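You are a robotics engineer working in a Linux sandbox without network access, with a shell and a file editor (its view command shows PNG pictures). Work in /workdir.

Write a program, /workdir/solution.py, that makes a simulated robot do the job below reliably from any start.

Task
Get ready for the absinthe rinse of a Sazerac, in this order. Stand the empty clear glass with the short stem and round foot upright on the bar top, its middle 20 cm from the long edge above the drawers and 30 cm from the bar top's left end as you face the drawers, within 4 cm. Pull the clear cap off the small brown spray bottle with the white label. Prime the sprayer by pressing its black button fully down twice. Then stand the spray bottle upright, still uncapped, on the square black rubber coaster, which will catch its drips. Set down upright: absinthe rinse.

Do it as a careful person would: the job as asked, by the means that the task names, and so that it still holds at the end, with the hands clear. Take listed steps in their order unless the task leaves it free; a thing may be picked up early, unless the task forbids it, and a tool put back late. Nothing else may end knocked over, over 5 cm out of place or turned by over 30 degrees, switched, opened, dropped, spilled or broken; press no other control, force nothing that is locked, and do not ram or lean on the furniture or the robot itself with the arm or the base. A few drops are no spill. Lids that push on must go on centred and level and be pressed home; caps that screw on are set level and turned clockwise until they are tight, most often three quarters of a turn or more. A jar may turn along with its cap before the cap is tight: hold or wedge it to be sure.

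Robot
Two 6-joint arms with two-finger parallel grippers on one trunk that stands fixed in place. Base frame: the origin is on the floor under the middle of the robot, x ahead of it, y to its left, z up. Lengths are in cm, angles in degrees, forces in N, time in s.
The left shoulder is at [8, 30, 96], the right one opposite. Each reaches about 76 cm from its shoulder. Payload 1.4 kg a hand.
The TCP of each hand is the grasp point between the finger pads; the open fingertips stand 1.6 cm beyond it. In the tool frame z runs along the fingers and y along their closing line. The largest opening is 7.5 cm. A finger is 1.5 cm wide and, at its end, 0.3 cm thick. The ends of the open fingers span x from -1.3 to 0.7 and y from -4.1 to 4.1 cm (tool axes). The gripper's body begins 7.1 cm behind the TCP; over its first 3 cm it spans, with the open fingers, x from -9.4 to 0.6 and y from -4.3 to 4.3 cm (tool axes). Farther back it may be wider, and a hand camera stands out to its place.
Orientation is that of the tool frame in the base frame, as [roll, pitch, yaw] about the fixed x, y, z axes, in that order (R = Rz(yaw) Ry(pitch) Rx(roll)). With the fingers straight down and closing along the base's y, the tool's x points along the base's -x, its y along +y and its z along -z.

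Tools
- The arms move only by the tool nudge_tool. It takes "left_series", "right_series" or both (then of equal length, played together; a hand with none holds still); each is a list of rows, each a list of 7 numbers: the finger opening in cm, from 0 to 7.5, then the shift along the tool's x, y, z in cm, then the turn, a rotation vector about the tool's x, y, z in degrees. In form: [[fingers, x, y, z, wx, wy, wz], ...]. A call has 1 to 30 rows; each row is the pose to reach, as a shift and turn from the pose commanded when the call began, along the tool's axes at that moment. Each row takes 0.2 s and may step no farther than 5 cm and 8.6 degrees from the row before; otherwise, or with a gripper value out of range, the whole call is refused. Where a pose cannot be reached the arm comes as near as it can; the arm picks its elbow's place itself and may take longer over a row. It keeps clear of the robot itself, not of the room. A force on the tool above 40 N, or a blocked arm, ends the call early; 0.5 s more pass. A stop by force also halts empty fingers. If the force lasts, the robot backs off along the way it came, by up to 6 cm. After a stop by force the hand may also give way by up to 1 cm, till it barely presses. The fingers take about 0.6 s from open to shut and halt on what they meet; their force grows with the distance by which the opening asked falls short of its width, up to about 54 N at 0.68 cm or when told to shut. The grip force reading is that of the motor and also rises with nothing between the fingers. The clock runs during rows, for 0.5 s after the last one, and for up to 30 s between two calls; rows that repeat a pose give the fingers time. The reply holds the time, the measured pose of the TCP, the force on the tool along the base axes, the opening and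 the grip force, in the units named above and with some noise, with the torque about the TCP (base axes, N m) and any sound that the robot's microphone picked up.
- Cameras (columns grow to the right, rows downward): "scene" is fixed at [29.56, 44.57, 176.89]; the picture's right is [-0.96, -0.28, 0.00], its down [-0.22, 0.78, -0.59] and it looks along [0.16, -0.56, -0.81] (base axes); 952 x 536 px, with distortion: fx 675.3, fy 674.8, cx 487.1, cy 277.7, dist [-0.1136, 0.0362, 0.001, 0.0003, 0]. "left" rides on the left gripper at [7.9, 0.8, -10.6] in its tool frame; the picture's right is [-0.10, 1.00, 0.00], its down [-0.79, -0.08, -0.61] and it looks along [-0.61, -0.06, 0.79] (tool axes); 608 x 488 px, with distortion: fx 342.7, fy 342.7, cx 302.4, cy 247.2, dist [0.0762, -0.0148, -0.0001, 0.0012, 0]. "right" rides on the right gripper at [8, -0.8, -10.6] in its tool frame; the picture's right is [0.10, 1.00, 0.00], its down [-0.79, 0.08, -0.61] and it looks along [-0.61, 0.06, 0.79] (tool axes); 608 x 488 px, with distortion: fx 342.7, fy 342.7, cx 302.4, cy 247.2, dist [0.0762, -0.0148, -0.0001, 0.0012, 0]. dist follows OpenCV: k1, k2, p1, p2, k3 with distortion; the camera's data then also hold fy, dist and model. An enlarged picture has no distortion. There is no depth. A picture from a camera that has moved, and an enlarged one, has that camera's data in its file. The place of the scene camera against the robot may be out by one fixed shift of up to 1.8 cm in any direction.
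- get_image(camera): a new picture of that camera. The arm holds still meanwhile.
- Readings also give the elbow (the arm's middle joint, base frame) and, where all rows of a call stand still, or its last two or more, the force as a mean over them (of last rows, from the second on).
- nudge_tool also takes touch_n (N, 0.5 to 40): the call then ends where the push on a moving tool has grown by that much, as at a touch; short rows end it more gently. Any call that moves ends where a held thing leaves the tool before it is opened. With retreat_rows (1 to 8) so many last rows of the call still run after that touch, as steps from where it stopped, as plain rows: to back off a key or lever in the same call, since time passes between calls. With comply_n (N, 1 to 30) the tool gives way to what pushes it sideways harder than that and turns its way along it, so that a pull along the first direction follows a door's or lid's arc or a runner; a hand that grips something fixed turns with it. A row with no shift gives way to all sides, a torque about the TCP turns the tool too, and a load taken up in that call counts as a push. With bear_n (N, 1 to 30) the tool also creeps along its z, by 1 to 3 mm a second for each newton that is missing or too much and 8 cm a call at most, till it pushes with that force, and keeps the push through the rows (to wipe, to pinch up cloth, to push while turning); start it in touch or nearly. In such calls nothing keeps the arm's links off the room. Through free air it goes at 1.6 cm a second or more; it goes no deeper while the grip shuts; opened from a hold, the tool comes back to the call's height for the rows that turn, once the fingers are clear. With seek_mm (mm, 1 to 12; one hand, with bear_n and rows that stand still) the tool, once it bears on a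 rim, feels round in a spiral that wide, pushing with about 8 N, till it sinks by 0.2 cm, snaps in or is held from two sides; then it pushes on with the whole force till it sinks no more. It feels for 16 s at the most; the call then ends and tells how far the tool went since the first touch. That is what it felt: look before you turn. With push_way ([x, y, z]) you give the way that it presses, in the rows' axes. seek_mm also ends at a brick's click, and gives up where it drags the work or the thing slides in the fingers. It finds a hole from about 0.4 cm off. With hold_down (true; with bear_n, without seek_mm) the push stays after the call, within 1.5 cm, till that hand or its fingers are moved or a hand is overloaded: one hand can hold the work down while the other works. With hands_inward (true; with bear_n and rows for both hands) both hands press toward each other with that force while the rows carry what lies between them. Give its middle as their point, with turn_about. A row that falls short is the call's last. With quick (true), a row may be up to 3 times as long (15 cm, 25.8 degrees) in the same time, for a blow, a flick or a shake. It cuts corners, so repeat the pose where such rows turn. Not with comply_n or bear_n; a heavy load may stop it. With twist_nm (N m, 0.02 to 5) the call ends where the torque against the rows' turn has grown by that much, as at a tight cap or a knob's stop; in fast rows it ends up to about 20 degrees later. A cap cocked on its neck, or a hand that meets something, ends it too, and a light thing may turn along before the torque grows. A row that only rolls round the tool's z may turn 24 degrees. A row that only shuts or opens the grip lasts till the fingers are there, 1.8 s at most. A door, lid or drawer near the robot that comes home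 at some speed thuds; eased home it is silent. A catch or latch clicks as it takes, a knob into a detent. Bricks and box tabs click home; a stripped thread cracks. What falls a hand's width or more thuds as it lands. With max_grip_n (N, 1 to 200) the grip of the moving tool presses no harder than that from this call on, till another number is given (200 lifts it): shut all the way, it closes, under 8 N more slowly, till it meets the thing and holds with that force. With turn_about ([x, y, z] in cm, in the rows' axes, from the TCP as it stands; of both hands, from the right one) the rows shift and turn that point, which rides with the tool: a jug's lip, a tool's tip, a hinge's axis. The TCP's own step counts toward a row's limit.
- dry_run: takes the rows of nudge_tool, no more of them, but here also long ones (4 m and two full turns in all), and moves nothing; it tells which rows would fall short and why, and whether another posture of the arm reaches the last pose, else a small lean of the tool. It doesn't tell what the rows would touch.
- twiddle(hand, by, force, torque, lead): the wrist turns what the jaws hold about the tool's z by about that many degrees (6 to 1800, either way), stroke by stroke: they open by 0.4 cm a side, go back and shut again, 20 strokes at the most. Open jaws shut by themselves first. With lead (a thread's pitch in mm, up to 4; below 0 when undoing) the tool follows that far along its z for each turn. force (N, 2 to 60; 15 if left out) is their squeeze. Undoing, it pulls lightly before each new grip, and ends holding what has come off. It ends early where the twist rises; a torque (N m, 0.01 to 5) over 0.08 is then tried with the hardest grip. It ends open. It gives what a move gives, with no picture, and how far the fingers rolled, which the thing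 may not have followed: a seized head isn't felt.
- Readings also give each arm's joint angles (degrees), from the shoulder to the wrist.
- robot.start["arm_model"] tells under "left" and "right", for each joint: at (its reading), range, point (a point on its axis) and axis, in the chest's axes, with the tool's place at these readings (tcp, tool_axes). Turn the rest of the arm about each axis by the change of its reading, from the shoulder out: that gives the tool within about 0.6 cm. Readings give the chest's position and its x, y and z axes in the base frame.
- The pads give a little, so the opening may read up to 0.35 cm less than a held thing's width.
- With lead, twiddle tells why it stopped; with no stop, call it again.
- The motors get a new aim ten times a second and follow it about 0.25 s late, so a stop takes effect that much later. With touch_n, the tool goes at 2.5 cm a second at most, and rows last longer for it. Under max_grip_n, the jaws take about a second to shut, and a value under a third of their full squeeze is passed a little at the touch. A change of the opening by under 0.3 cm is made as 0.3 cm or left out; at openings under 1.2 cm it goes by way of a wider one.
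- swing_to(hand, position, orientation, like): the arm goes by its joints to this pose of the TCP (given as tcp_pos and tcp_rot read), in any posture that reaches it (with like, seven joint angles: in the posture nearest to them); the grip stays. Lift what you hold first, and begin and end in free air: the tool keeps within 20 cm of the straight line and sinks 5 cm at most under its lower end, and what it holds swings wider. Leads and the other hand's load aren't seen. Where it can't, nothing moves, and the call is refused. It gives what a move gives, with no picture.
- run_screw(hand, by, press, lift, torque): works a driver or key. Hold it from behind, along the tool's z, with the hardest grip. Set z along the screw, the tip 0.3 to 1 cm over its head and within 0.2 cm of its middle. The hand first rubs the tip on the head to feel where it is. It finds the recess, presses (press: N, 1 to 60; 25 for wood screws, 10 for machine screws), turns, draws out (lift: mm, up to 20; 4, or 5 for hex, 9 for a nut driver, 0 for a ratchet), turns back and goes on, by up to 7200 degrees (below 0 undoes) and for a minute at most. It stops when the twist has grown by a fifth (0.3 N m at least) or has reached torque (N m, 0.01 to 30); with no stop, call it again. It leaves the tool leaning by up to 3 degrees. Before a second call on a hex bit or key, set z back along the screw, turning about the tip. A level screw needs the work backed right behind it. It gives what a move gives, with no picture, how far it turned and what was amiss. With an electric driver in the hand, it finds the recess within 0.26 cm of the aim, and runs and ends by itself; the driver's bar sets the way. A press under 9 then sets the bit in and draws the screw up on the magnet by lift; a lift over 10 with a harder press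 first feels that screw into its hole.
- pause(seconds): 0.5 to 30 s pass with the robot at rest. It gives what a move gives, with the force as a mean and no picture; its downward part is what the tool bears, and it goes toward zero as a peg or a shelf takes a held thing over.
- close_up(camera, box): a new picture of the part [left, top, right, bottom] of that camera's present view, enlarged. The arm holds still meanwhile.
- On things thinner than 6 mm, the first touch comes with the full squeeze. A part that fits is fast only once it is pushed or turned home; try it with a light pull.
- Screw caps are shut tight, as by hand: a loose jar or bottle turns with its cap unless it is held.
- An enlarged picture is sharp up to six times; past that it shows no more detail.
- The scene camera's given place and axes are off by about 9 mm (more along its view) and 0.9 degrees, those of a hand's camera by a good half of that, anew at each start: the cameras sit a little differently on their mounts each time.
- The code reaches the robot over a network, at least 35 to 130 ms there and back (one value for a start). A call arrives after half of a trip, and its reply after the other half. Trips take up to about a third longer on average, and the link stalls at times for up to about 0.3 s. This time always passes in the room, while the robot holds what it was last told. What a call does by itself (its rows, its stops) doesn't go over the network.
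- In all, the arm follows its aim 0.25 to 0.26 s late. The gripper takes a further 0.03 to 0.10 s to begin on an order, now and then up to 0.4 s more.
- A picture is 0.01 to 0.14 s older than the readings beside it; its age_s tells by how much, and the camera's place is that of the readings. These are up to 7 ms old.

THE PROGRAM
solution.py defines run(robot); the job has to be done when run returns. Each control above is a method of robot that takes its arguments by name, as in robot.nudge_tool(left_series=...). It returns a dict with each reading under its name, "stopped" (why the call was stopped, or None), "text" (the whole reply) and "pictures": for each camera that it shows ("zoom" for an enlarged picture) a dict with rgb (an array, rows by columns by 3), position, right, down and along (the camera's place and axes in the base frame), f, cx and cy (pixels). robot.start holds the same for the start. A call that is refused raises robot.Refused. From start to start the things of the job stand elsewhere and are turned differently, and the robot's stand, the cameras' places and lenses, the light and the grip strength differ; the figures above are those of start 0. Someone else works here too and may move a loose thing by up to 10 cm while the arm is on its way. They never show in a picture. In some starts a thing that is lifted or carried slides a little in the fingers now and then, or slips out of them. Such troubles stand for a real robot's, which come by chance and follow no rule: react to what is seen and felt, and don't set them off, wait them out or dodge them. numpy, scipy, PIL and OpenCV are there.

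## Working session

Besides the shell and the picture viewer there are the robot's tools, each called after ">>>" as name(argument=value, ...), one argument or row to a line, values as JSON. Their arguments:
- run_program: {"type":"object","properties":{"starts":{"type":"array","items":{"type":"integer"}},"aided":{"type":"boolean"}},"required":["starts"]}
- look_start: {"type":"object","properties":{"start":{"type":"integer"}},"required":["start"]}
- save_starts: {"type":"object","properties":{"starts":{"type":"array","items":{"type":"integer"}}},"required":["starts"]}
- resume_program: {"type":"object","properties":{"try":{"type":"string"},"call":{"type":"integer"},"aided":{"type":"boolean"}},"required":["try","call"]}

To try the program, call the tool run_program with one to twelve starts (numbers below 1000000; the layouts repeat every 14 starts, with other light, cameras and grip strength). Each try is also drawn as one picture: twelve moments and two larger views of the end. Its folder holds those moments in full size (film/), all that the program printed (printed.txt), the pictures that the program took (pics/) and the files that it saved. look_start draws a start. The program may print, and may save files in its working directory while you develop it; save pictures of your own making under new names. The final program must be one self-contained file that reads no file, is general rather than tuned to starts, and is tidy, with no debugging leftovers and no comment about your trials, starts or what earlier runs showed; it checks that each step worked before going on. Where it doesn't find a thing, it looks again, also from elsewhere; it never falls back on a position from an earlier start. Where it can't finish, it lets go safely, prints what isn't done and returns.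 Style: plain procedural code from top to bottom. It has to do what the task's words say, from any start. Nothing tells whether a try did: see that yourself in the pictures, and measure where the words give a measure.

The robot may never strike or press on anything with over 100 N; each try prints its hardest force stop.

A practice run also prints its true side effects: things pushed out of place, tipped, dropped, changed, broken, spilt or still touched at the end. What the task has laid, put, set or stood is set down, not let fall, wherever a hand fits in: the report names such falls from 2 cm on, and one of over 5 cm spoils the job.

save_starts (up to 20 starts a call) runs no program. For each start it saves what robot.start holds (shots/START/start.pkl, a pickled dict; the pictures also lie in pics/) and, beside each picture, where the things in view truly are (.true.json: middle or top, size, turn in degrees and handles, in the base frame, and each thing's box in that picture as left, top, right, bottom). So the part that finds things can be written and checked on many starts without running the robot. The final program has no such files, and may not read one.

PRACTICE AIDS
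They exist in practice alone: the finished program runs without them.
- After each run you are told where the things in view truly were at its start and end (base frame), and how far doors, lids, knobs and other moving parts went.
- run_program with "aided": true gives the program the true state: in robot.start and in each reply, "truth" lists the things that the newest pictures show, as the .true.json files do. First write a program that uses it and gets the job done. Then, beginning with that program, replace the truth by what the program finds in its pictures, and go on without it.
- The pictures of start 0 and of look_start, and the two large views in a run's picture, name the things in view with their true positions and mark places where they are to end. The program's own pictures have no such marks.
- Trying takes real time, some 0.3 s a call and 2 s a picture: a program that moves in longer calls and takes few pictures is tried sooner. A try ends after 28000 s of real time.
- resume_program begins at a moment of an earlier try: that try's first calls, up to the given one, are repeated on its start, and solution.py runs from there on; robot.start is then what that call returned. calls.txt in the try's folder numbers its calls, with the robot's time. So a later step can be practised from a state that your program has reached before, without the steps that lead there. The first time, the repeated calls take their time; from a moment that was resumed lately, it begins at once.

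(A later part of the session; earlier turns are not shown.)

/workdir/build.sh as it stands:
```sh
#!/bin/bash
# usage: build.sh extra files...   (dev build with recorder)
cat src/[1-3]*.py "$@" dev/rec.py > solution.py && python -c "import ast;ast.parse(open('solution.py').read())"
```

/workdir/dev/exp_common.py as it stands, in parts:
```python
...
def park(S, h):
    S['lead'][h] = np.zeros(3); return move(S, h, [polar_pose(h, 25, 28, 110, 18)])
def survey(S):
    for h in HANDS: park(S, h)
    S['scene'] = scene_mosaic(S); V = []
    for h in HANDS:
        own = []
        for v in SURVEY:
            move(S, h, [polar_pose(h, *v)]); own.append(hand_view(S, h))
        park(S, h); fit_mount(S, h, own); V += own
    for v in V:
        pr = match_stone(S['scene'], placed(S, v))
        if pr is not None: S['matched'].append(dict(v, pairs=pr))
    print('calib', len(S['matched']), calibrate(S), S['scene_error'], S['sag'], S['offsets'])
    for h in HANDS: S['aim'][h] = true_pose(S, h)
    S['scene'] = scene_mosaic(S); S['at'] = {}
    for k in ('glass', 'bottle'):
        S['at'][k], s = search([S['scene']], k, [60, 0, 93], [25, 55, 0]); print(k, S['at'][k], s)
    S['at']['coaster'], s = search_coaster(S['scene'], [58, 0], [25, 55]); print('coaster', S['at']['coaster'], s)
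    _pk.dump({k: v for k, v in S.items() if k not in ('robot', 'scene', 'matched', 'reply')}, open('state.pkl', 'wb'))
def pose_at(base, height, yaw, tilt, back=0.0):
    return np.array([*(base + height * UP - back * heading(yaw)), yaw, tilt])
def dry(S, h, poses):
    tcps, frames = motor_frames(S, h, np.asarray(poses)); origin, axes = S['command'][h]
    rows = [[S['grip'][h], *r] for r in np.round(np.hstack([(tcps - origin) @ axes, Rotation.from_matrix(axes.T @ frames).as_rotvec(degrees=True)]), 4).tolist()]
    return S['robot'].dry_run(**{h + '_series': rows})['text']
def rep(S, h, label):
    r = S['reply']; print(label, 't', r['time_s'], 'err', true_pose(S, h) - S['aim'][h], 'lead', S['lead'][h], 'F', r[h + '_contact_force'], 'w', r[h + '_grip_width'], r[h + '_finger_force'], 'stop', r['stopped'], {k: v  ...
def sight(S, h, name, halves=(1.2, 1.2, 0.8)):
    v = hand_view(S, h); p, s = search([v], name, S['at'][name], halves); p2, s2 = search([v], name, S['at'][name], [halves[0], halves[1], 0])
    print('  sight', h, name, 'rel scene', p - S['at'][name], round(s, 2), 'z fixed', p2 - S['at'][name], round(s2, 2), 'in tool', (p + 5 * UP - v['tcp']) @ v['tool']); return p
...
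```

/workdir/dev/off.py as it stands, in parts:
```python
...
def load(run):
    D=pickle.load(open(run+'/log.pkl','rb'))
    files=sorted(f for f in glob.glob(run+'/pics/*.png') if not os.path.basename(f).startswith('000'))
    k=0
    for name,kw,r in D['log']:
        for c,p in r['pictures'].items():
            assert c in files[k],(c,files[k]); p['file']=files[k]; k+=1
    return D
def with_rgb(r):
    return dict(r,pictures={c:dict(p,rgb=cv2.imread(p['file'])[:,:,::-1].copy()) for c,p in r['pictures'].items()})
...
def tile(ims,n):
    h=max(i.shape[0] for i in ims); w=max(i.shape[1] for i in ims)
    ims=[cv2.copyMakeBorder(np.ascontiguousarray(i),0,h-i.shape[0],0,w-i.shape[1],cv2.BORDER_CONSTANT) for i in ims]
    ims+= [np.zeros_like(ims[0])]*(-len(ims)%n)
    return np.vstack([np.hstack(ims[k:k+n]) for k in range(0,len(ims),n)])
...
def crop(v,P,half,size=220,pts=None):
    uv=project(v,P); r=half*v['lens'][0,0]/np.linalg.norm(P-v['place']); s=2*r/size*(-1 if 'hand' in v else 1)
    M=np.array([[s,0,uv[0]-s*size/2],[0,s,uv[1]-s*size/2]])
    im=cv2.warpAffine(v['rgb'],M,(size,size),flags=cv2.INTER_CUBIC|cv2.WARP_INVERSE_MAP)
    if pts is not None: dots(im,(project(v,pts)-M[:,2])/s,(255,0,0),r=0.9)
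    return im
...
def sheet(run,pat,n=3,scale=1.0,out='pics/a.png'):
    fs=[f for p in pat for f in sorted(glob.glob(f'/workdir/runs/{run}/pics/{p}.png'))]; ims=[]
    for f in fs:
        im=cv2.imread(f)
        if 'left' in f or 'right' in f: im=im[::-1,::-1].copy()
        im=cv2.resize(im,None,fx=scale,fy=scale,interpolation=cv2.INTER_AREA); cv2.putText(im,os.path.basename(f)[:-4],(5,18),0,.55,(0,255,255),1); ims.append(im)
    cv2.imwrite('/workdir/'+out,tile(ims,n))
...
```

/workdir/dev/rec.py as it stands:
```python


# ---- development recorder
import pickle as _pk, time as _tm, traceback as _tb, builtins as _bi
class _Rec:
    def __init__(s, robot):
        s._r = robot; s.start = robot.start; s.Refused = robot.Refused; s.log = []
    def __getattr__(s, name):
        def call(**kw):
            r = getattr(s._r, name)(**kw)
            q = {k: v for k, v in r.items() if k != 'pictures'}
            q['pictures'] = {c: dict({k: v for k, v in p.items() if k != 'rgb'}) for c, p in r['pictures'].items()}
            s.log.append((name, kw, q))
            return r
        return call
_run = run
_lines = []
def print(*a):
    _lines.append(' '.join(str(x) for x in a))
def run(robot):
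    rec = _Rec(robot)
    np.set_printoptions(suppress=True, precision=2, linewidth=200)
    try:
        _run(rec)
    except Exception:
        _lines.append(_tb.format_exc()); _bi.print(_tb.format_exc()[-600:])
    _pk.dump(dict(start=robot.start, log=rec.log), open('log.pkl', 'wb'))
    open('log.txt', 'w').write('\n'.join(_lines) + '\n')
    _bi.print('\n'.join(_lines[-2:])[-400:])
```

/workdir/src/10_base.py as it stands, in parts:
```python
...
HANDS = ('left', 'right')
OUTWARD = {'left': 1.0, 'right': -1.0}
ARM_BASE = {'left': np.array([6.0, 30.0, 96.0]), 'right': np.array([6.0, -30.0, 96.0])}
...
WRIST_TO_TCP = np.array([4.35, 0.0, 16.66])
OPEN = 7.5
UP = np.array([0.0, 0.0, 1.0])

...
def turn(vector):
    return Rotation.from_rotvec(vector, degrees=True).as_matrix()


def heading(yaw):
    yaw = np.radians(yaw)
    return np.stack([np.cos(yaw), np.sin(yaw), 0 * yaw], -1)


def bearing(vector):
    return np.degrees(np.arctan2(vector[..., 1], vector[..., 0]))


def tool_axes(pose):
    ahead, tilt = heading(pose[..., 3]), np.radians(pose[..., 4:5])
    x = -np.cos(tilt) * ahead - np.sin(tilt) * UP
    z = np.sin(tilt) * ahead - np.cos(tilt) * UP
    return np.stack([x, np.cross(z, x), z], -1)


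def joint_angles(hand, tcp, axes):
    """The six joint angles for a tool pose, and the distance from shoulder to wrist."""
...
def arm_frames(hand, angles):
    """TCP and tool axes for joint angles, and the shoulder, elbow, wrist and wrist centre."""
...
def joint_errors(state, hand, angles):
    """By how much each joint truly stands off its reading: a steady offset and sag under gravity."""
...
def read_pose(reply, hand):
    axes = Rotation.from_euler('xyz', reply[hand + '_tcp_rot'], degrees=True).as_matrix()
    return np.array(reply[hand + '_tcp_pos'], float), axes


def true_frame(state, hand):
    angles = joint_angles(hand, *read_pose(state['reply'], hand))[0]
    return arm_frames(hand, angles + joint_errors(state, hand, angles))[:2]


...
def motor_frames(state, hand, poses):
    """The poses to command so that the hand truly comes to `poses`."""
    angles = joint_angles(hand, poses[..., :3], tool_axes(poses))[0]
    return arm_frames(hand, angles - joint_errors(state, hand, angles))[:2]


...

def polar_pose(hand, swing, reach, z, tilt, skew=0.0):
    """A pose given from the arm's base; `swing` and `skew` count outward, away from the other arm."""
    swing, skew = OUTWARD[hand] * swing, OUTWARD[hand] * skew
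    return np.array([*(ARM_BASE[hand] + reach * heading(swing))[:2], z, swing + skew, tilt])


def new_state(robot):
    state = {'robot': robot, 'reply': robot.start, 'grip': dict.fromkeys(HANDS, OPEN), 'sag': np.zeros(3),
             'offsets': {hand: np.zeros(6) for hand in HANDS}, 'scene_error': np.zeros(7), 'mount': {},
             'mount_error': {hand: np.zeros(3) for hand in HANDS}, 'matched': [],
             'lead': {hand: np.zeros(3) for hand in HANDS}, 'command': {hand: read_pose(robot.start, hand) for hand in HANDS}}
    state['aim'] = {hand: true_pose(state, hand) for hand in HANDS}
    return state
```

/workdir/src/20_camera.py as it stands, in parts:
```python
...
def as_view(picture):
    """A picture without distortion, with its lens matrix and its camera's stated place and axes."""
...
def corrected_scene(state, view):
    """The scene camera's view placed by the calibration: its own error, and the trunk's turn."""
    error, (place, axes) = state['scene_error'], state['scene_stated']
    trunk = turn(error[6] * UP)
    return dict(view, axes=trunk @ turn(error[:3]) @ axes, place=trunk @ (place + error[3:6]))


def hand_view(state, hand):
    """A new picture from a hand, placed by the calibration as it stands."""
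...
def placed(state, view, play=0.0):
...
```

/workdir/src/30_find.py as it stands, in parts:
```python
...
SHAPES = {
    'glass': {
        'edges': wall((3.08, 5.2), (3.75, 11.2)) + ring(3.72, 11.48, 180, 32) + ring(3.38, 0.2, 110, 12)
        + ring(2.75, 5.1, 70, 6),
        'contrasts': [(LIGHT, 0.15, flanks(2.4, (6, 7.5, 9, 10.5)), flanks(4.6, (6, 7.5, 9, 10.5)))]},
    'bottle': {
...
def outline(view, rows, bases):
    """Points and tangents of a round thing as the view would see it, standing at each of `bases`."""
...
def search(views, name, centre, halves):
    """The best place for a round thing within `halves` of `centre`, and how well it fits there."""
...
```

View /workdir/pics/a.png

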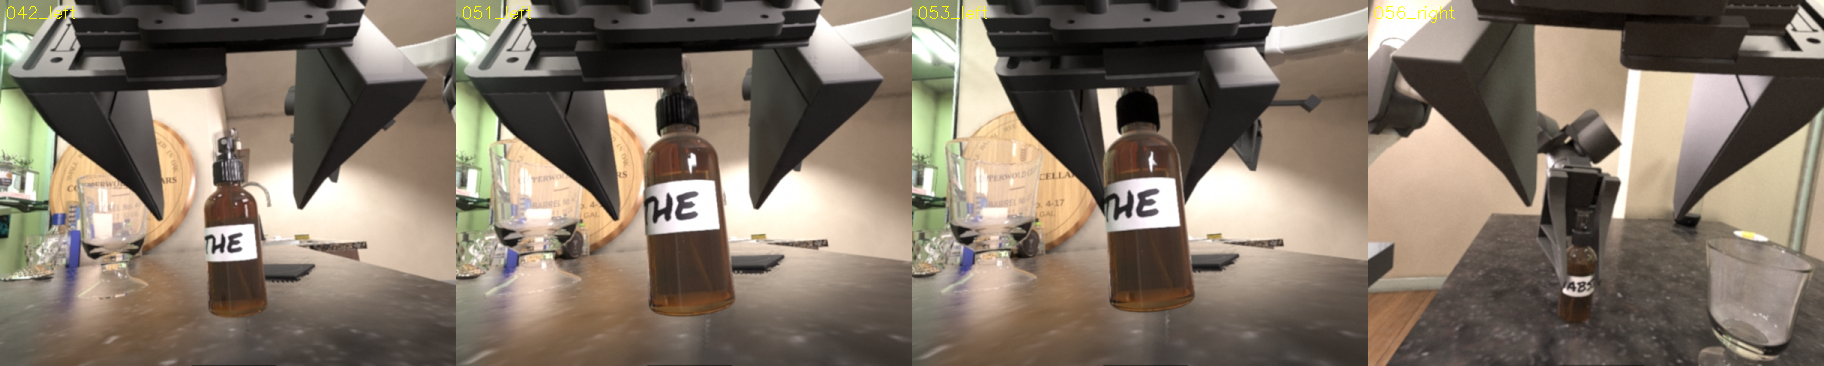

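View /workdir/pics/b.png

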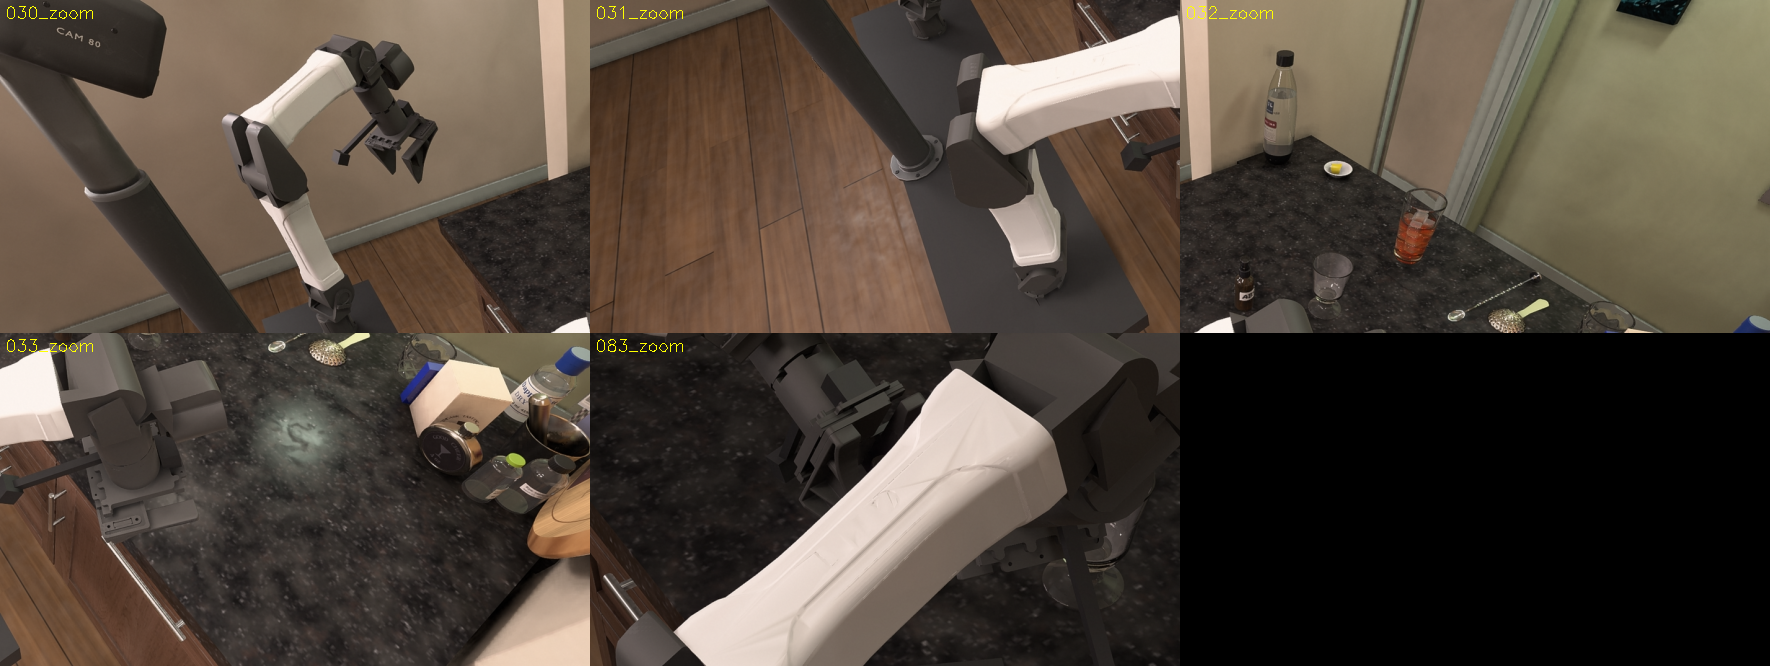

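```bash
cd /workdir && python - <<'EOF'
s=open('src/10_base.py').read()
a=s.index('def true_frame'); b=s.index('def polar_pose')
new='''def read_angles(state, hand):
    return joint_angles(hand, *read_pose(state['reply'], hand))[0]


def true_pose(state, hand):
    angles = read_angles(state, hand)
    tcp, axes, _ = arm_frames(hand, angles + joint_errors(state, hand, angles))
    yaw = bearing(axes[:, 1]) - 90
    tilt = np.degrees(np.arctan2(axes[:, 2] @ heading(yaw), -axes[2, 2]))
    return np.array([*tcp, (yaw + 180) % 360 - 180, tilt])


def motor_angles(state, hand, poses):
    """The joint readings at which the hand truly has these poses."""
    angles = joint_angles(hand, poses[..., :3], tool_axes(poses))[0]
    return angles - joint_errors(state, hand, angles)


# ---------------------------------------------------------------- motion

def lead_for(lead, change):
    """Each joint's command leads by its friction in the way that the joint is to go."""
    return np.where(change > 0, np.maximum(lead, np.minimum(lead + 10 * change, FRICTION)),
                    np.minimum(lead, np.maximum(lead + 10 * change, -FRICTION)))


def send(state, hand, angles, **options):
    """Plays joint angles on one arm, a row each. Returns why it did not get through them, or None."""
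    commands = []
    for row in angles:
        state['lead'][hand] = lead_for(state['lead'][hand], row - state['aim'][hand])
        state['aim'][hand] = row
        commands.append(row + state['lead'][hand])
    tcps, frames, _ = arm_frames(hand, np.array(commands))
    for first in range(0, len(tcps), 30):
        origin, axes = state['command'][hand]
        shifts = (tcps[first:first + 30] - origin) @ axes
        turns = Rotation.from_matrix(axes.T @ frames[first:first + 30]).as_rotvec(degrees=True)
        rows = [[state['grip'][hand], *row] for row in np.round(np.hstack([shifts, turns]), 4).tolist()]
        reply = state['reply'] = state['robot'].nudge_tool(**{hand + '_series': rows}, **options)
        trouble = reply['stopped'] or next((key for key in reply if 'out of reach' in key), None)
        if trouble or 'bear_n' in options:
            take_stock(state, hand)
            return trouble
        state['command'][hand] = tcps[first + len(rows) - 1], frames[first + len(rows) - 1]
    return None


def take_stock(state, hand):
    """Takes the arm's command to be where the arm stands."""
    state['command'][hand] = read_pose(state['reply'], hand)
    state['aim'][hand], state['lead'][hand] = read_angles(state, hand), np.zeros(6)


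def joint_path(hand, waypoints, step):
    """Rows through joint angles that start and end gently, at most about `step` cm or 2 `step` degrees apart."""
    fine = np.vstack([np.linspace(a, b, 12, endpoint=False) for a, b in zip(waypoints, waypoints[1:])] + [waypoints[-1]])
    tcps, frames, _ = arm_frames(hand, fine)
    turns = Rotation.from_matrix(frames[:-1].transpose(0, 2, 1) @ frames[1:]).magnitude()
    sizes = np.max([np.linalg.norm(np.diff(tcps, axis=0), axis=1), np.degrees(turns) / 2,
                    np.abs(np.diff(fine, axis=0)).max(1) / 3], 0)
    along = np.append(0, np.cumsum(sizes + 1e-9))
    count = int(along[-1] / step) + 3
    speeds = np.minimum(1.0, np.minimum(np.arange(1, count + 1), np.arange(count, 0, -1)) / 3)
    marks = along[-1] * np.cumsum(speeds) / speeds.sum()
    return np.stack([np.interp(marks, along, column) for column in fine.T], 1)


def swing(state, hand, waypoints, step=3.0, **options):
    """Moves through joint angles."""
    return send(state, hand, joint_path(hand, [state['aim'][hand], *waypoints], step), **options)


def move(state, hand, poses, step=1.0, **options):
    """Moves through poses; those that follow each other are joined by straight lines."""
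    poses = np.array(poses, float)
    fine = [np.linspace(a, b, 6, endpoint=False) for a, b in zip(poses, poses[1:])]
    return swing(state, hand, motor_angles(state, hand, np.vstack(fine + [poses[-1]])), step, **options)


def settle(state, hand, tolerance=0.12):
    """The soft joints stop short of their aim: lets the command lead further until the hand is there."""
    aim = state['aim'][hand]
    for _ in range(5):
        if np.linalg.norm(arm_frames(hand, aim)[0] - read_pose(state['reply'], hand)[0]) < tolerance:
            return
        lead, error = state['lead'][hand], np.clip(aim - read_angles(state, hand), -0.6, 0.6)
        state['lead'][hand] = np.where(error > 0, np.maximum(lead + error, lead_for(lead, error)),
                                       np.minimum(lead + error, lead_for(lead, error)))
        if send(state, hand, [aim]):
            return


def set_grip(state, hand, opening, **options):
    state['grip'][hand] = float(opening)
    rows = [[float(opening), 0, 0, 0, 0, 0, 0]] * 3
    state['reply'] = state['robot'].nudge_tool(**{hand + '_series': rows}, **options)
    return state['reply'][hand + '_grip_width']


'''
s=s[:a]+new+s[b:]
s=s[:s.index('def new_state')]+'''def new_state(robot):
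    state = {'robot': robot, 'reply': robot.start, 'grip': dict.fromkeys(HANDS, OPEN), 'sag': np.zeros(3),
             'offsets': {hand: np.zeros(6) for hand in HANDS}, 'scene_error': np.zeros(7), 'mount': {},
             'mount_error': {hand: np.zeros(3) for hand in HANDS}, 'matched': [], 'command': {}, 'aim': {}, 'lead': {}}
    for hand in HANDS:
        take_stock(state, hand)
    return state
'''
s=s.replace("OPEN = 7.5\n","FRICTION = np.array([0.15, 0.55, 0.4, 0.3, 0.3, 0.25])\nOPEN = 7.5\n")
open('src/10_base.py','w').write(s)
s=open('dev/exp_common.py').read()
s=s.replace("S['lead'][h] = np.zeros(3); return move(S, h, [polar_pose(h, 25, 28, 110, 18)])","return swing(S, h, [np.array([25 * OUTWARD[h], -30, 105, 85, 0, 0.])])")
s=s.replace("move(S, h, [polar_pose(h, *v)])","move(S, h, [polar_pose(h, *v)], 3.5)")
s=s.replace("    for h in HANDS: S['aim'][h] = true_pose(S, h)\n","")
s=s.replace("motor_frames(S, h, np.asarray(poses))","arm_frames(h, motor_angles(S, h, np.asarray(poses)))[:2]")
s=s.replace("true_pose(S, h) - S['aim'][h]","read_pose(r, h)[0] - arm_frames(h, S['aim'][h])[0], 'at', true_pose(S, h)")
s+='''def lifted(angles, rise=19):
    reach = np.linalg.norm(arm_frames('left', angles)[2][-1][:2] - ARM_BASE['left'][:2]); d = np.degrees(rise / reach)
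    return np.minimum(angles + [0, -d, 0, d, 0, 0], [180, 118, 175, 86, 88, 118])
def arrive(S, h, pose):
    q = motor_angles(S, h, pose); st = swing(S, h, [lifted(q)]); rep(S, h, 'gate'); swing(S, h, [q], 1.5); rep(S, h, 'down'); settle(S, h); rep(S, h, 'settled')
def go(S, h, pose, label, step=1.0, fine=True, **o):
    move(S, h, [pose], step, **o); rep(S, h, label)
    if fine: settle(S, h); rep(S, h, '   settled')
'''
open('dev/exp_common.py','w').write(s)
EOF
cat > dev/expB.py <<'EOF'
def run(robot):
    S = new_state(robot); survey(S); B = S['at']['bottle']
    h = 'left'; yaw, tilt, H = -100, 68, 6.1
    arrive(S, h, pose_at(B, H + 1.0, yaw, tilt, 5))
    p = sight(S, h, 'bottle')
    go(S, h, pose_at(p, H, yaw, tilt, 0.6), 'in')
    p = sight(S, h, 'bottle')
    set_grip(S, h, 0, max_grip_n=45); rep(S, h, 'gripped')
    g = 'right'; y2, t2, H2 = 75, 50, 11.75
    set_grip(S, g, 3.4)
    arrive(S, g, pose_at(B, H2, y2, t2, 6))
    p = sight(S, g, 'bottle')
    go(S, g, pose_at(p, H2, y2, t2, 2.5), 'near'); p = sight(S, g, 'bottle')
    go(S, g, pose_at(p, H2, y2, t2, 0.5), 'in'); p = sight(S, g, 'bottle'); hand_view(S, h)
    set_grip(S, g, 0, max_grip_n=25); rep(S, g, 'cap gripped'); rep(S, h, 'holder'); hand_view(S, g)
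    for up in (0.7, 1.4, 2.1, 2.8, 3.5):
        go(S, g, pose_at(p, H2 + up, y2, t2, 0.5), 'pull %.1f' % up, 0.5, False); rep(S, h, '   holder'); hand_view(S, g)
    go(S, g, pose_at(p, H2 + 3.5, y2, t2, 7), 'back', 1, False); hand_view(S, g); hand_view(S, h)
    c = p - 9 * heading(y2)
    go(S, g, pose_at(c, 3.0, y2, t2, 0.5), 'low'); hand_view(S, g)
    go(S, g, pose_at(c, 1.7, y2, t2, 0.5), 'down', 0.4); hand_view(S, g)
    set_grip(S, g, 4.0); hand_view(S, g)
    go(S, g, pose_at(c, 6, y2, t2, 2), 'up', 1, False); hand_view(S, g)
    set_grip(S, g, 0)
    go(S, g, pose_at(p, 15, y2, t2, 5), 'high'); p = sight(S, g, 'bottle')
    go(S, g, pose_at(p, 13.9, y2, t2, 0.7), 'over'); hand_view(S, g); hand_view(S, h)
    for z in (13.3, 12.9, 12.5, 12.1, 11.7, 11.3, 10.9, 10.5):
        go(S, g, pose_at(p, z, y2, t2, 0.7), 'press %.1f' % z, 0.4, False); hand_view(S, g)
        if S['reply']['stopped']: break
    go(S, g, pose_at(p, 14.2, y2, t2, 0.7), 'release', 1, False); hand_view(S, g)
EOF
./build.sh dev/exp_common.py dev/expB.py; python - <<'EOF'
exec(open('/workdir/dev/off.py').read())
for n in range(14):
    s=pickle.load(open(f'shots/{n}/start.pkl','rb'))['pictures']['scene']; print(n,np.array(s['position']),np.array(s['along']),s['f'])
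print(arm_frames('left',np.array([25,-30,105,85,0,0.])))
EOF
```

```text
0 [ 29.56  44.57 176.89] [ 0.16 -0.56 -0.81] 675.3
1 [107.52 -34.93 159.4 ] [-0.68  0.47 -0.56] 675.3
2 [ 30.75 -65.84 176.02] [ 0.22  0.76 -0.62] 675.3
3 [113.43   2.47 158.45] [-0.79 -0.17 -0.58] 675.3
4 [-10.94 -41.1  167.55] [ 0.56  0.38 -0.73] 544.5
5 [ 99.53 -55.57 156.41] [-0.68  0.51 -0.53] 675.3
6 [ 33.36 -43.96 177.07] [ 0.27  0.58 -0.77] 675.3
7 [  8.64 -60.91 167.29] [ 0.37  0.57 -0.74] 470.5
8 [ 96.54 -19.64 179.93] [-0.54  0.33 -0.77] 675.3
9 [103.41 -15.61 177.7 ] [-0.6   0.31 -0.73] 675.3
10 [ 16.21 -46.65 181.48] [ 0.35  0.56 -0.75] 675.3
11 [ 36.44 -65.16 176.46] [ 0.23  0.66 -0.71] 675.3
12 [  1.99 -62.32 211.2 ] [ 0.31  0.39 -0.87] 673.5
13 [ 13.94 -65.66 167.49] [ 0.3   0.63 -0.72] 446.7
(array([ 19.65,  36.36, 106.91]), array([[-0.85, -0.42,  0.31],
       [-0.4 ,  0.91,  0.14],
       [-0.34,  0.  , -0.94]]), [array([ 7.81, 30.85, 96.  ]), array([ -4.15,  25.27, 118.86]), array([ 15.89,  34.61, 131.  ]), array([ 18.19,  35.68, 124.06])])
```

>>> run_program(
  starts=[7],
)

```text
start 7: the program ran to its end; ended at 148 s after 135 calls; force stops 1, the hardest at 76 N; side effects: atomiser is still touched; picture: runs/007_start7/film.png
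truly, at the start (base frame, cm): footed glass middle [66.5, -11.0, 98.8], turned 172.0 degrees; bar top top [74.8, -15.0, 93.0], turned -90.0 degrees; absinthe atomiser middle [53.3, -1.0, 98.2], turned 172.0 degrees; atomiser button middle [53.3, -1.0, 104.3], slid to -0.0 (shut 0.0, open 0.4); rubber coaster middle [49.7, -15.9, 93.2], turned -117.0 degrees; atomiser cap middle [53.3, -1.0, 104.1], turned 172.0 degrees; top left bar cupboard drawer middle [62.1, 15.0, 77.7], slid to 0.0 (shut 0.0, open 45.5)
truly, at the end (base frame, cm): footed glass middle [66.5, -11.0, 98.8], turned 172.0 degrees; bar top top [74.8, -15.0, 93.0], turned -90.0 degrees; absinthe atomiser middle [52.5, -2.7, 98.4], turned 171.0 degrees; atomiser button middle [52.2, -3.6, 104.4], slid to -0.0 (shut 0.0, open 0.4); rubber coaster middle [49.8, -15.7, 93.2], turned -116.0 degrees; atomiser cap middle [52.2, -3.6, 104.3], turned -178.0 degrees; top left bar cupboard drawer middle [62.1, 15.0, 77.7], slid to 0.0 (shut 0.0, open 45.5); second left bar cupboard drawer middle [62.1, 15.0, 63.4], slid to 0.0 (shut 0.0, open 45.5); mixing glass middle [93.1, -8.7, 100.5], turned -90.0 degrees
truly, parts that move: atomiser button slides from 0 (shut) to 4 (open) mm: -0 at the start, -0 to -0 on the way, -0 at the end; top left bar cupboard drawer slides from 0 (shut) to 455 (open) mm: 0 at the start, 0 to 0 on the way, 0 at the end; right bar cupboard drawer slides from 0 (shut) to 455 (open) mm: 0 at the start, 0 to 0 on the way, 0 at the end; second left bar cupboard drawer slides from 0 (shut) to 455 (open) mm: 0 at the start, 0 to 0 on the way, 0 at the end
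press 10.5 t 145.9 err [-3.86  1.06 17.06] at [ 47.17  -3.13 118.48  77.79  73.55] lead [ 3.4  -0.55  0.4  -0.3  -6.3   0.25] F [3.7, 1.1, 4.6] w 0.0 0.2 stop None {}
release t 147.9 err [-4.65  0.26 15.24] at [ 46.34  -3.94 120.39  77.94  72.3 ] lead [ 3.4   0.55 -0.4   0.3  -6.3   0.25] F [-4.7, 0.1, -5.9] w 0.0 0.0 stop None {}
```

```bash
cd /workdir && sed 's/ stop None {}//' runs/007_start7/log.txt | cut -c1-260 | head -40;  python - <<'EOF'
exec(open('/workdir/dev/off.py').read())
sheet('007_start7',['0[4-9]?_left','0[4-9]?_right'],5,.6)
EOF
```

```text
calib 8 0.15006760899807858 [ 0.49  0.54 -0.19  0.91  0.02 -0.76 -0.64] [0.05 0.06 0.37] {'left': array([ 0.13, -0.16,  0.15, -0.04, -1.18, -0.3 ]), 'right': array([-0.68,  0.05,  0.02,  1.6 ,  0.32,  1.63])}
glass [ 66.37 -11.38  93.  ] 0.5685782112252952
bottle [53.32 -1.33 93.  ] 0.6844005234387065
coaster [ 49.6 -16.1  93. ] 0.66587824
gate t 43.1 err [-0.04  0.1  -0.01] at [ 48.94   5.01 118.06 -99.18  71.89] lead [-0.15  0.55 -0.4   0.3  -0.3   0.25] F [-2.2, 0.8, -0.7] w 7.49 0.1
down t 46.6 err [-0.15 -0.01 -0.75] at [ 52.43   4.    98.61 -99.95  68.08] lead [-0.15  0.55 -0.4   0.3  -0.3   0.25] F [-4.4, 0.5, -1.9] w 7.49 0.1
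settled t 50.5 err [-0.5   0.05 -1.19] at [  52.1     4.05   98.18 -100.13   67.83] lead [-0.15  3.55 -3.4   3.3  -0.39 -0.25] F [-2.9, 1.2, -0.5] w 7.49 0.1
  sight left bottle rel scene [-0.25 -1.02  0.19] 1.01 z fixed [-0.13 -0.3   0.  ] 0.83 in tool [-2.42  2.08  5.63]
in t 53.0 err [ 0.6  -0.06 -0.88] at [ 53.45  -1.7   98.26 -99.81  68.08] lead [-0.15  3.55 -3.4  -0.3   0.3  -0.25] F [-0.8, 0.6, 1.3] w 7.49 0.1
   settled t 57.1 err [-0.12  0.06 -0.26] at [  52.74   -1.59   98.89 -100.07   67.97] lead [-0.23  2.35 -5.46  2.7   0.35 -0.03] F [-4.5, 1.5, -1.6] w 7.49 0.0
  sight left bottle rel scene [-0.28 -0.66  0.19] 1.01 z fixed [-0.22 -0.04  0.  ] 0.73 in tool [0.52 0.37 0.58]
gripped t 59.8 err [-0.17  0.07  0.46] at [ 52.68  -1.57  99.61 -99.85  67.99] lead [-0.23  2.35 -5.46  2.7   0.35 -0.03] F [4.3, -0.6, 2.0] w 3.72 39.7
gate t 65.7 err [ 0.21 -0.04 -0.02] at [ 37.34 -11.65 118.33  74.99  50.22] lead [ 0.15  0.55 -0.4  -0.3   0.3  -0.25] F [-6.1, -2.7, -8.4] w 3.35 0.1
down t 69.5 err [0.04 0.   0.48] at [ 51.8   -7.12 105.22  75.22  50.31] lead [ 0.15  0.55 -0.4  -0.3   0.3  -0.25] F [-5.4, -1.0, -1.4] w 3.35 0.0
settled t 73.4 err [ 0.14 -0.11  0.4 ] at [ 51.9   -7.23 105.15  75.05  50.19] lead [-0.15 -0.29 -0.45 -0.3   0.45 -0.04] F [-9.2, -1.6, -6.1] w 3.35 0.1
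  sight right bottle rel scene [-0.1   1.64 -0.73] 0.81 z fixed [-0.52  0.31  0.  ] 0.78 in tool [ 1.16  0.73 10.9 ]
near t 75.9 err [ 0.08 -0.24  0.22] at [ 52.64  -2.34 104.24  74.69  50.03] lead [ 0.15  0.55 -0.45 -0.3  -0.3   0.25] F [2.0, -1.6, 2.5] w 3.35 0.1
   settled t 79.8 err [ 0.08 -0.08  0.2 ] at [ 52.64  -2.18 104.21  74.76  49.85] lead [ 0.98  0.92 -0.4   0.46  0.79  0.25] F [6.8, 0.5, 5.6] w 3.38 0.2
  sight right bottle rel scene [-0.58  0.96 -0.13] 0.81 z fixed [-0.67  0.77  0.  ] 0.78 in tool [3.7  0.4  5.45]
in t 81.7 err [ 0.11 -1.04 -0.36] at [ 52.7   -1.89 104.27  73.22  47.77] lead [ 0.98  0.92 -0.4   0.46 -0.3   0.25] F [-6.3, -5.9, -2.4] w 3.38 0.6
   settled t 85.6 err [ 0.16 -0.32 -0.11] at [ 52.76  -1.18 104.51  74.46  49.04] lead [ 1.72  0.55 -0.4  -2.13  2.7  -0.25] F [-10.8, -8.1, -7.0] w 3.38 0.6
  sight right bottle rel scene [-0.22  1.8  -0.21] 0.75 z fixed [-0.28  1.53  0.  ] 0.7 in tool [3.97 0.2  5.67]
cap gripped t 88.0 err [0.23 0.87 0.48] at [ 52.86   0.01 105.07  76.27  51.47] lead [ 1.72  0.55 -0.4  -2.13  2.7  -0.25] F [6.0, -1.3, 3.8] w 1.9 21.8
holder t 88.0 err [0.11 0.67 0.47] at [ 52.96  -0.98  99.62 -99.13  68.17] lead [-0.23  2.35 -5.46  2.7   0.35 -0.03] F [3.4, 2.6, 0.8] w 3.72 39.5
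pull 0.7 t 90.8 err [-0.26 -0.05 -0.07] at [ 52.7   -0.06 105.17  75.62  49.44] lead [ 1.72  0.55 -0.4   0.3  -0.3   0.25] F [-4.9, -6.4, -0.1] w 1.9 21.7
   holder t 90.8 err [-0.15  0.72  0.54] at [ 52.71  -0.93  99.7  -99.45  68.38] lead [-0.23  2.35 -5.46  2.7   0.35 -0.03] F [-0.8, 3.2, -0.2] w 3.72 39.3
pull 1.4 t 93.2 err [-0.09  0.02 -0.49] at [ 52.72  -0.07 105.33  75.41  49.03] lead [ 1.72  0.55 -0.4   0.3  -0.3   0.25] F [-2.0, -5.9, -0.1] w 1.9 21.8
   holder t 93.2 err [-0.2   0.67  0.59] at [ 52.66  -0.97  99.75 -99.46  68.68] lead [-0.23  2.35 -5.46  2.7   0.35 -0.03] F [-0.8, 4.1, -0.9] w 3.72 40.4
pull 2.1 t 94.7 err [ 0.15  0.08 -0.8 ] at [ 52.66  -0.15 105.48  75.27  48.74] lead [ 1.72 -0.55 -0.38  0.3  -0.3   0.25] F [3.9, -2.5, -2.4] w 1.9 21.2
   holder t 94.7 err [-0.24  0.6   0.65] at [ 52.62  -1.04  99.81 -99.66  68.88] lead [-0.23  2.35 -5.46  2.7   0.35 -0.03] F [-1.0, 3.6, -0.2] w 3.72 39.9
pull 2.8 t 96.1 err [ 0.4   0.15 -1.19] at [ 52.61  -0.22 105.53  75.18  48.64] lead [ 1.72 -0.55 -0.36  0.3  -0.3   0.25] F [3.5, -2.8, -2.3] w 1.9 21.6
   holder t 96.1 err [-0.28  0.55  0.68] at [ 52.58  -1.09  99.84 -99.76  68.98] lead [-0.23  2.35 -5.46  2.7   0.35 -0.03] F [-1.4, 3.1, -0.7] w 3.72 39.4
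pull 3.5 t 97.5 err [ 0.57  0.15 -1.5 ] at [ 52.48  -0.36 105.65  74.82  48.14] lead [ 1.72 -0.55 -0.34  0.3  -0.3   0.25] F [4.3, -1.9, -3.7] w 1.9 21.5
   holder t 97.5 err [-0.42  0.36  0.79] at [  52.44   -1.28   99.95 -100.09   69.47] lead [-0.23  2.35 -5.46  2.7   0.35 -0.03] F [-1.1, 3.0, 0.7] w 3.72 39.4
back t 100.1 err [-0.1   1.93 -1.37] at [ 51.21  -4.39 106.66  77.7   50.69] lead [-0.15 -0.55  0.4  -0.3   0.3  -0.25] F [14.0, 9.6, 3.1] w 1.9 20.9
low t 104.1 err [0.78 4.03 8.85] at [ 51.54  -4.7  104.48  80.26  63.96] lead [-0.15 -0.55  0.4  -0.3   0.3  -0.25] F [1.4, 5.0, 14.7] w 1.98 26.4
   settled t 108.0 err [0.64 3.23 8.09] at [ 51.39  -5.49 103.75  81.36  65.33] lead [-3.15  2.95  3.4   2.7  -2.7  -1.41] F [-6.3, 7.5, 19.9] w 1.98 26.3
down t 109.8 err [0.77 3.25 8.9 ] at [ 51.53  -5.47 103.25  81.63  66.48] lead [-3.15  2.95  3.4  -0.3  -2.7  -1.41] F [-7.4, 4.0, 21.5] w 2.0 27.7
   settled t 114.2 err [0.82 3.73 8.2 ] at [ 51.59  -5.   102.54  81.62  66.45] lead [-1.05  5.95  6.4   2.7  -5.7  -1.  ] F [-7.0, -0.7, 28.6] w 2.08 25.6
up t 117.1 err [-0.82  0.55 13.96] at [ 49.58  -9.56 112.59  79.14  74.82] lead [-1.05 -0.55 -0.4   2.7   0.3  -1.  ] F [0.6, 0.8, -3.0] w 3.98 0.0
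```

View /workdir/pics/a.png

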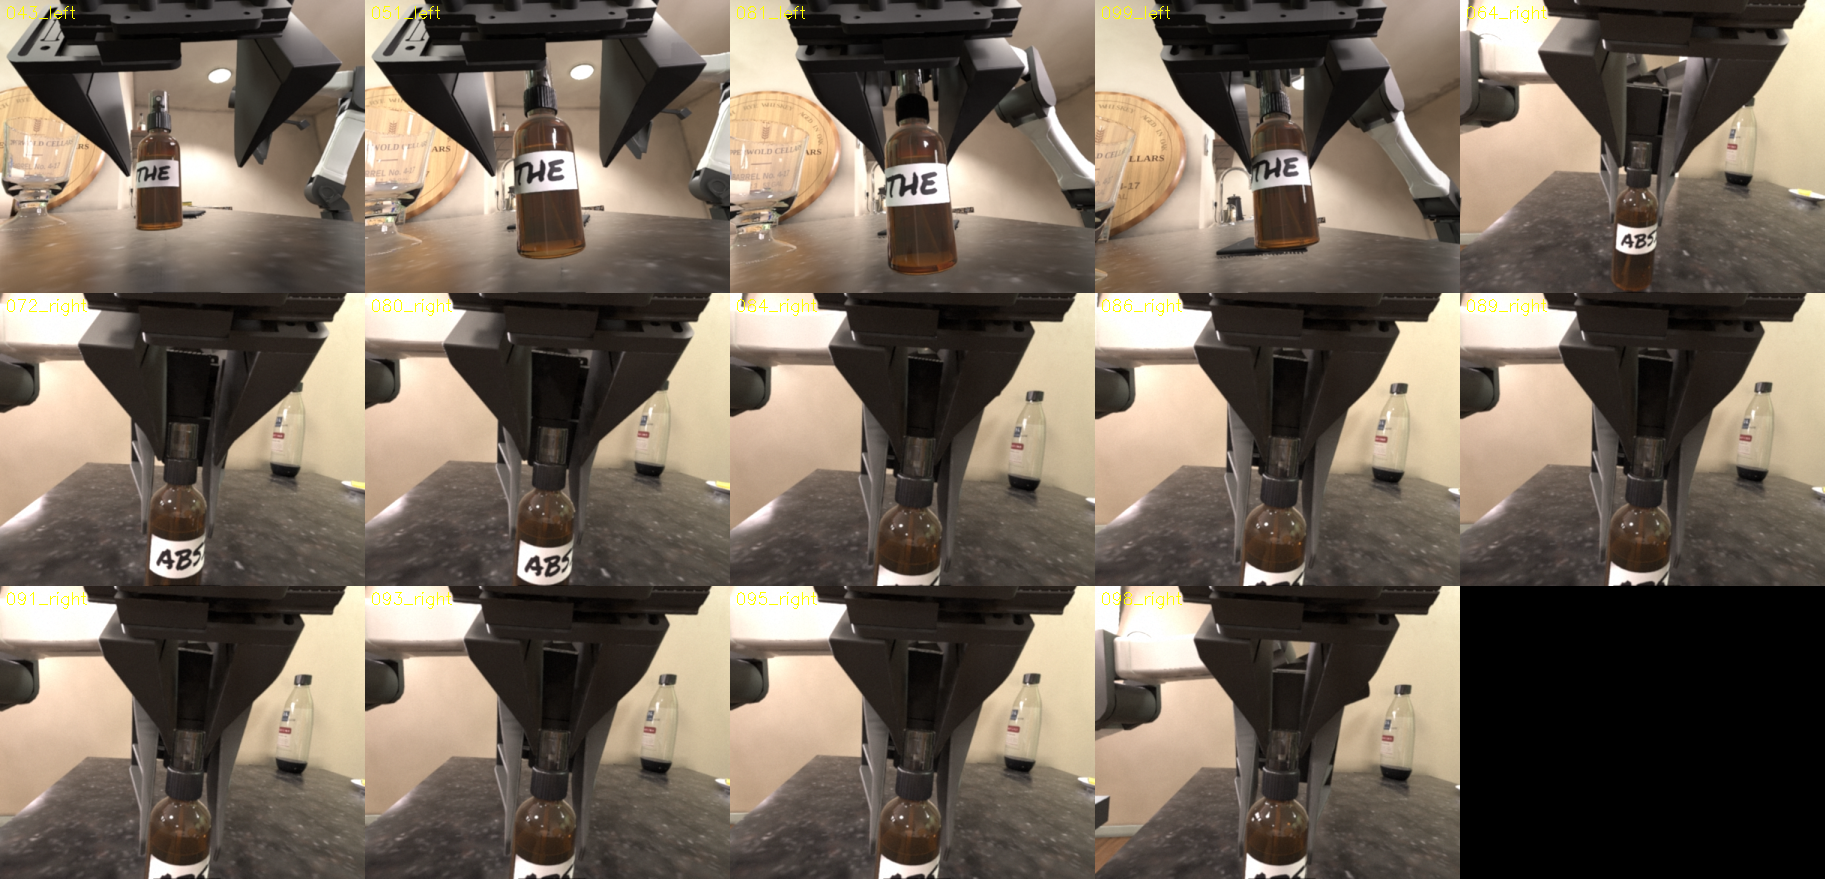

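```bash
cd /workdir && cat >> dev/off.py <<'EOF'
def run_views(run):
    """views of a run, placed by its saved state: dict file-number -> view"""
    S=pickle.load(open(f'/workdir/runs/{run}/state.pkl','rb')); D=load('/workdir/runs/'+run); V={}; last=D['start']
    for n,kw,r in D['log']:
        if 'left_tcp_pos' in r: last=r
        for c,p in r['pictures'].items():
            v=as_view(with_rgb(r)['pictures'][c]); k=int(os.path.basename(p['file'])[:3])
            if c in HANDS: V[k]=placed(S,dict(v,hand=c,angles=joint_angles(c,*read_pose(last,c))[0],opening=last[c+'_grip_width']))
            else: V[k]=corrected_scene(S,v)
    return S,V
def jac(hand,q):
    t,A,_=arm_frames(hand,q); J=np.zeros((6,6))
    for j in range(6):
        d=np.zeros(6); d[j]=.01; t2,A2,_=arm_frames(hand,q+d)
        J[:3,j]=(t2-t)/100/np.radians(.01); J[3:,j]=Rotation.from_matrix(A2@A.T).as_rotvec()/np.radians(.01)
    return J
EOF
cat > dev/t13.py <<'EOF'
exec(open('/workdir/dev/off.py').read())
R=[]
for run in sys.argv[1:]:
    D=load('runs/'+run); cmd={h:read_pose(D['start'],h) for h in HANDS}; ok=True
    for n,kw,r in D['log']:
        if n!='nudge_tool': continue
        if r['stopped']: print(r['text']); break
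        for h in HANDS:
            if h+'_series' in kw:
                rows=np.array(kw[h+'_series']); o,A=cmd[h]; cmd[h]=o+rows[-1,1:4]@A.T,A@turn(rows[-1,4:])
                q,sp=joint_angles(h,*cmd[h]); qm=joint_angles(h,*read_pose(r,h))[0]
                tau=jac(h,qm).T@np.r_[r[h+'_contact_force'],r[h+'_moment']]
                R.append(np.r_[sp,q-qm,tau])
R=np.array(R); R=R[R[:,0]<50.5]
for j in range(6):
    c=np.polyfit(R[:,1+j],R[:,7+j],1); print(j+1,'Nm/rad',-c[0]*57.3,'off',c[1],'corr',np.corrcoef(R[:,1+j],R[:,7+j])[0,1],'lag range',R[:,1+j].min(),R[:,1+j].max())
print(R[-14:])
EOF
python dev/t13.py 007_start7; python - <<'EOF'
exec(open('/workdir/dev/off.py').read())
S,V=run_views('007_start7'); B=S['at']['bottle']; ims=[]
for k in (43,51,64,72):
    v=V[k]; p,s=search([v],'bottle',B,[2,2,1]); print(k,p-B,s,v['place']-B)
    ims.append(crop(v,p+[0,0,6.2],7.5,700,np.vstack([outline(v,SHAPES['bottle']['edges'],p[None])[0][0],outline(v,SHAPES['cap']['edges'],p[None]+[0,0,10.05])[0][0]]))[:,130:570])
cv2.imwrite('pics/a.png',tile(ims,4)[:,:,::-1])
EOF
```

```text
time_s: 115.1
left_tcp_pos: [52.65, -2.28, 98.78]
left_tcp_rot: [176.3, 65.7, 76.3]
left_contact_force: [-5.1, 0.9, -1.0]
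left_mean force: [-0.14, -2.81, -0.65]
left_moment: [0.03, -0.08, 0.03]
left_grip_width: 3.74
left_finger_force: 40.6
left_joint angles: [21.4, 63.2, 0.0, 20.9, 71.6, 26.7, -64.9]
left_elbow: [29.81, 20.68, 107.88]
right_tcp_pos: [51.6, -6.18, 96.19]
right_tcp_rot: [-171.2, 59.4, -92.5]
right_contact_force: [3.0, -0.8, -6.3]
right_mean force: [-6.13, -0.43, 28.47]
right_moment: [-0.07, 0.16, -0.06]
right_grip_width: 3.56
right_finger_force: 0.0
right_joint angles: [15.8, 29.0, 0.0, 86.2, 25.5, 40.5, -48.1]
right_elbow: [20.19, -26.01, 119.12]
right joints allow a turn about the tool's z of: [170.0, -70.0]
chest position: [0.01, 0.0, 96.0]
chest axes: [[1.0, 0.0, -0.0002], [0.0, 1.0, 0.0], [0.0002, 0.0, 1.0]]
stops so far: 1, the hardest at 76 N
stopped in row 1 (right hand): the force on the tool passed its limit at 76 N (the readings are from after the stop); the commanded pose is now the measured one
1 Nm/rad 75.03877396370575 off 0.08135905720325975 corr -0.9115601939703216 lag range -3.282717572906755 1.010158097362261
2 Nm/rad 77.78528170098924 off 0.03867937213545772 corr -0.972188175772089 lag range -0.5879163258896156 10.577623387548549
3 Nm/rad 80.55108453247675 off 0.19286195675134335 corr -0.9115632103584255 lag range -1.0199055010338043 7.041266398463122
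4 Nm/rad 11.153894136341 off 0.11938252696946842 corr -0.586850452248388 lag range -1.3733747290186145 13.710380508265384
5 Nm/rad 10.340243307250805 off -0.04711687061803341 corr -0.983331569633621 lag range -18.371258749582346 1.084572107231729
6 Nm/rad 10.159852072759444 off 0.02669527211300476 corr -0.6298635022691353 lag range -2.060460168971339 0.5222652381125537
[[ 49.79   0.98   0.92   0.69   0.46   0.79  -0.2   -2.77  -3.53  -4.05  -2.87  -0.52  -0.4 ]
 [ 49.96   1.01   0.67   0.56  -0.15   1.08   0.19  -1.72  -2.33  -2.63  -1.86  -0.33  -0.27]
 [ 42.77  -1.73   3.98   4.05   7.31  -8.61  -1.88   1.87  -6.61  -5.7   -2.01   1.37   0.21]
 [ 42.62  -2.2    5.34   3.78   8.72  -9.55  -1.96   2.29  -7.67  -6.28  -2.07   1.67   0.26]
 [ 42.46  -2.38   5.92   4.04   9.24 -11.24  -1.67   3.48  -7.82  -5.57  -1.51   2.13   0.38]
 [ 42.31  -2.82   6.51   4.4    9.96 -12.19  -1.61   3.1   -9.27  -7.04  -2.12   2.26   0.29]
 [ 42.15  -3.28   7.13   4.6   10.69 -12.76  -1.41   4.28 -10.08  -7.61  -2.34   2.67   0.26]
 [ 42.    -3.16   7.46   4.96  11.25 -14.79  -1.68   4.88  -9.82  -6.71  -1.7    2.9    0.38]
 [ 41.37  -2.84   7.79   5.51   8.27 -15.98  -1.93   3.68 -10.6   -6.81  -1.45   2.93   0.48]
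 [ 41.21  -0.16   8.54   5.64   9.51 -16.47  -2.03   1.1  -11.52  -6.88  -1.24   2.92   0.47]
 [ 41.05  -0.34   9.17   5.99  10.65 -16.99  -2.06  -0.   -12.64  -8.62  -2.16   2.49   0.33]
 [ 40.88  -0.71   9.65   6.36  11.61 -17.19  -2.02   0.78 -12.8   -8.48  -2.05   2.81   0.38]
 [ 40.72  -1.05  10.23   6.88  12.25 -17.8   -1.56   2.05 -13.55  -8.68  -1.98   3.17   0.43]
 [ 40.55  -1.38  10.58   7.04  13.71 -18.37  -2.02   1.77 -14.13  -9.32  -2.25   3.32   0.4 ]]
43 [-0.25 -1.04  0.19] 1.0095498154124551 [ 1.79 17.95  2.02]
51 [-0.28 -0.66  0.19] 1.0109823925160635 [ 2.55 12.29  2.74]
64 [-0.1   1.64 -0.73] 0.8097153203178407 [ -4.37 -17.92  12.85]
72 [-0.58  0.96 -0.13] 0.8133532704826075 [ -3.69 -12.85  11.99]
```

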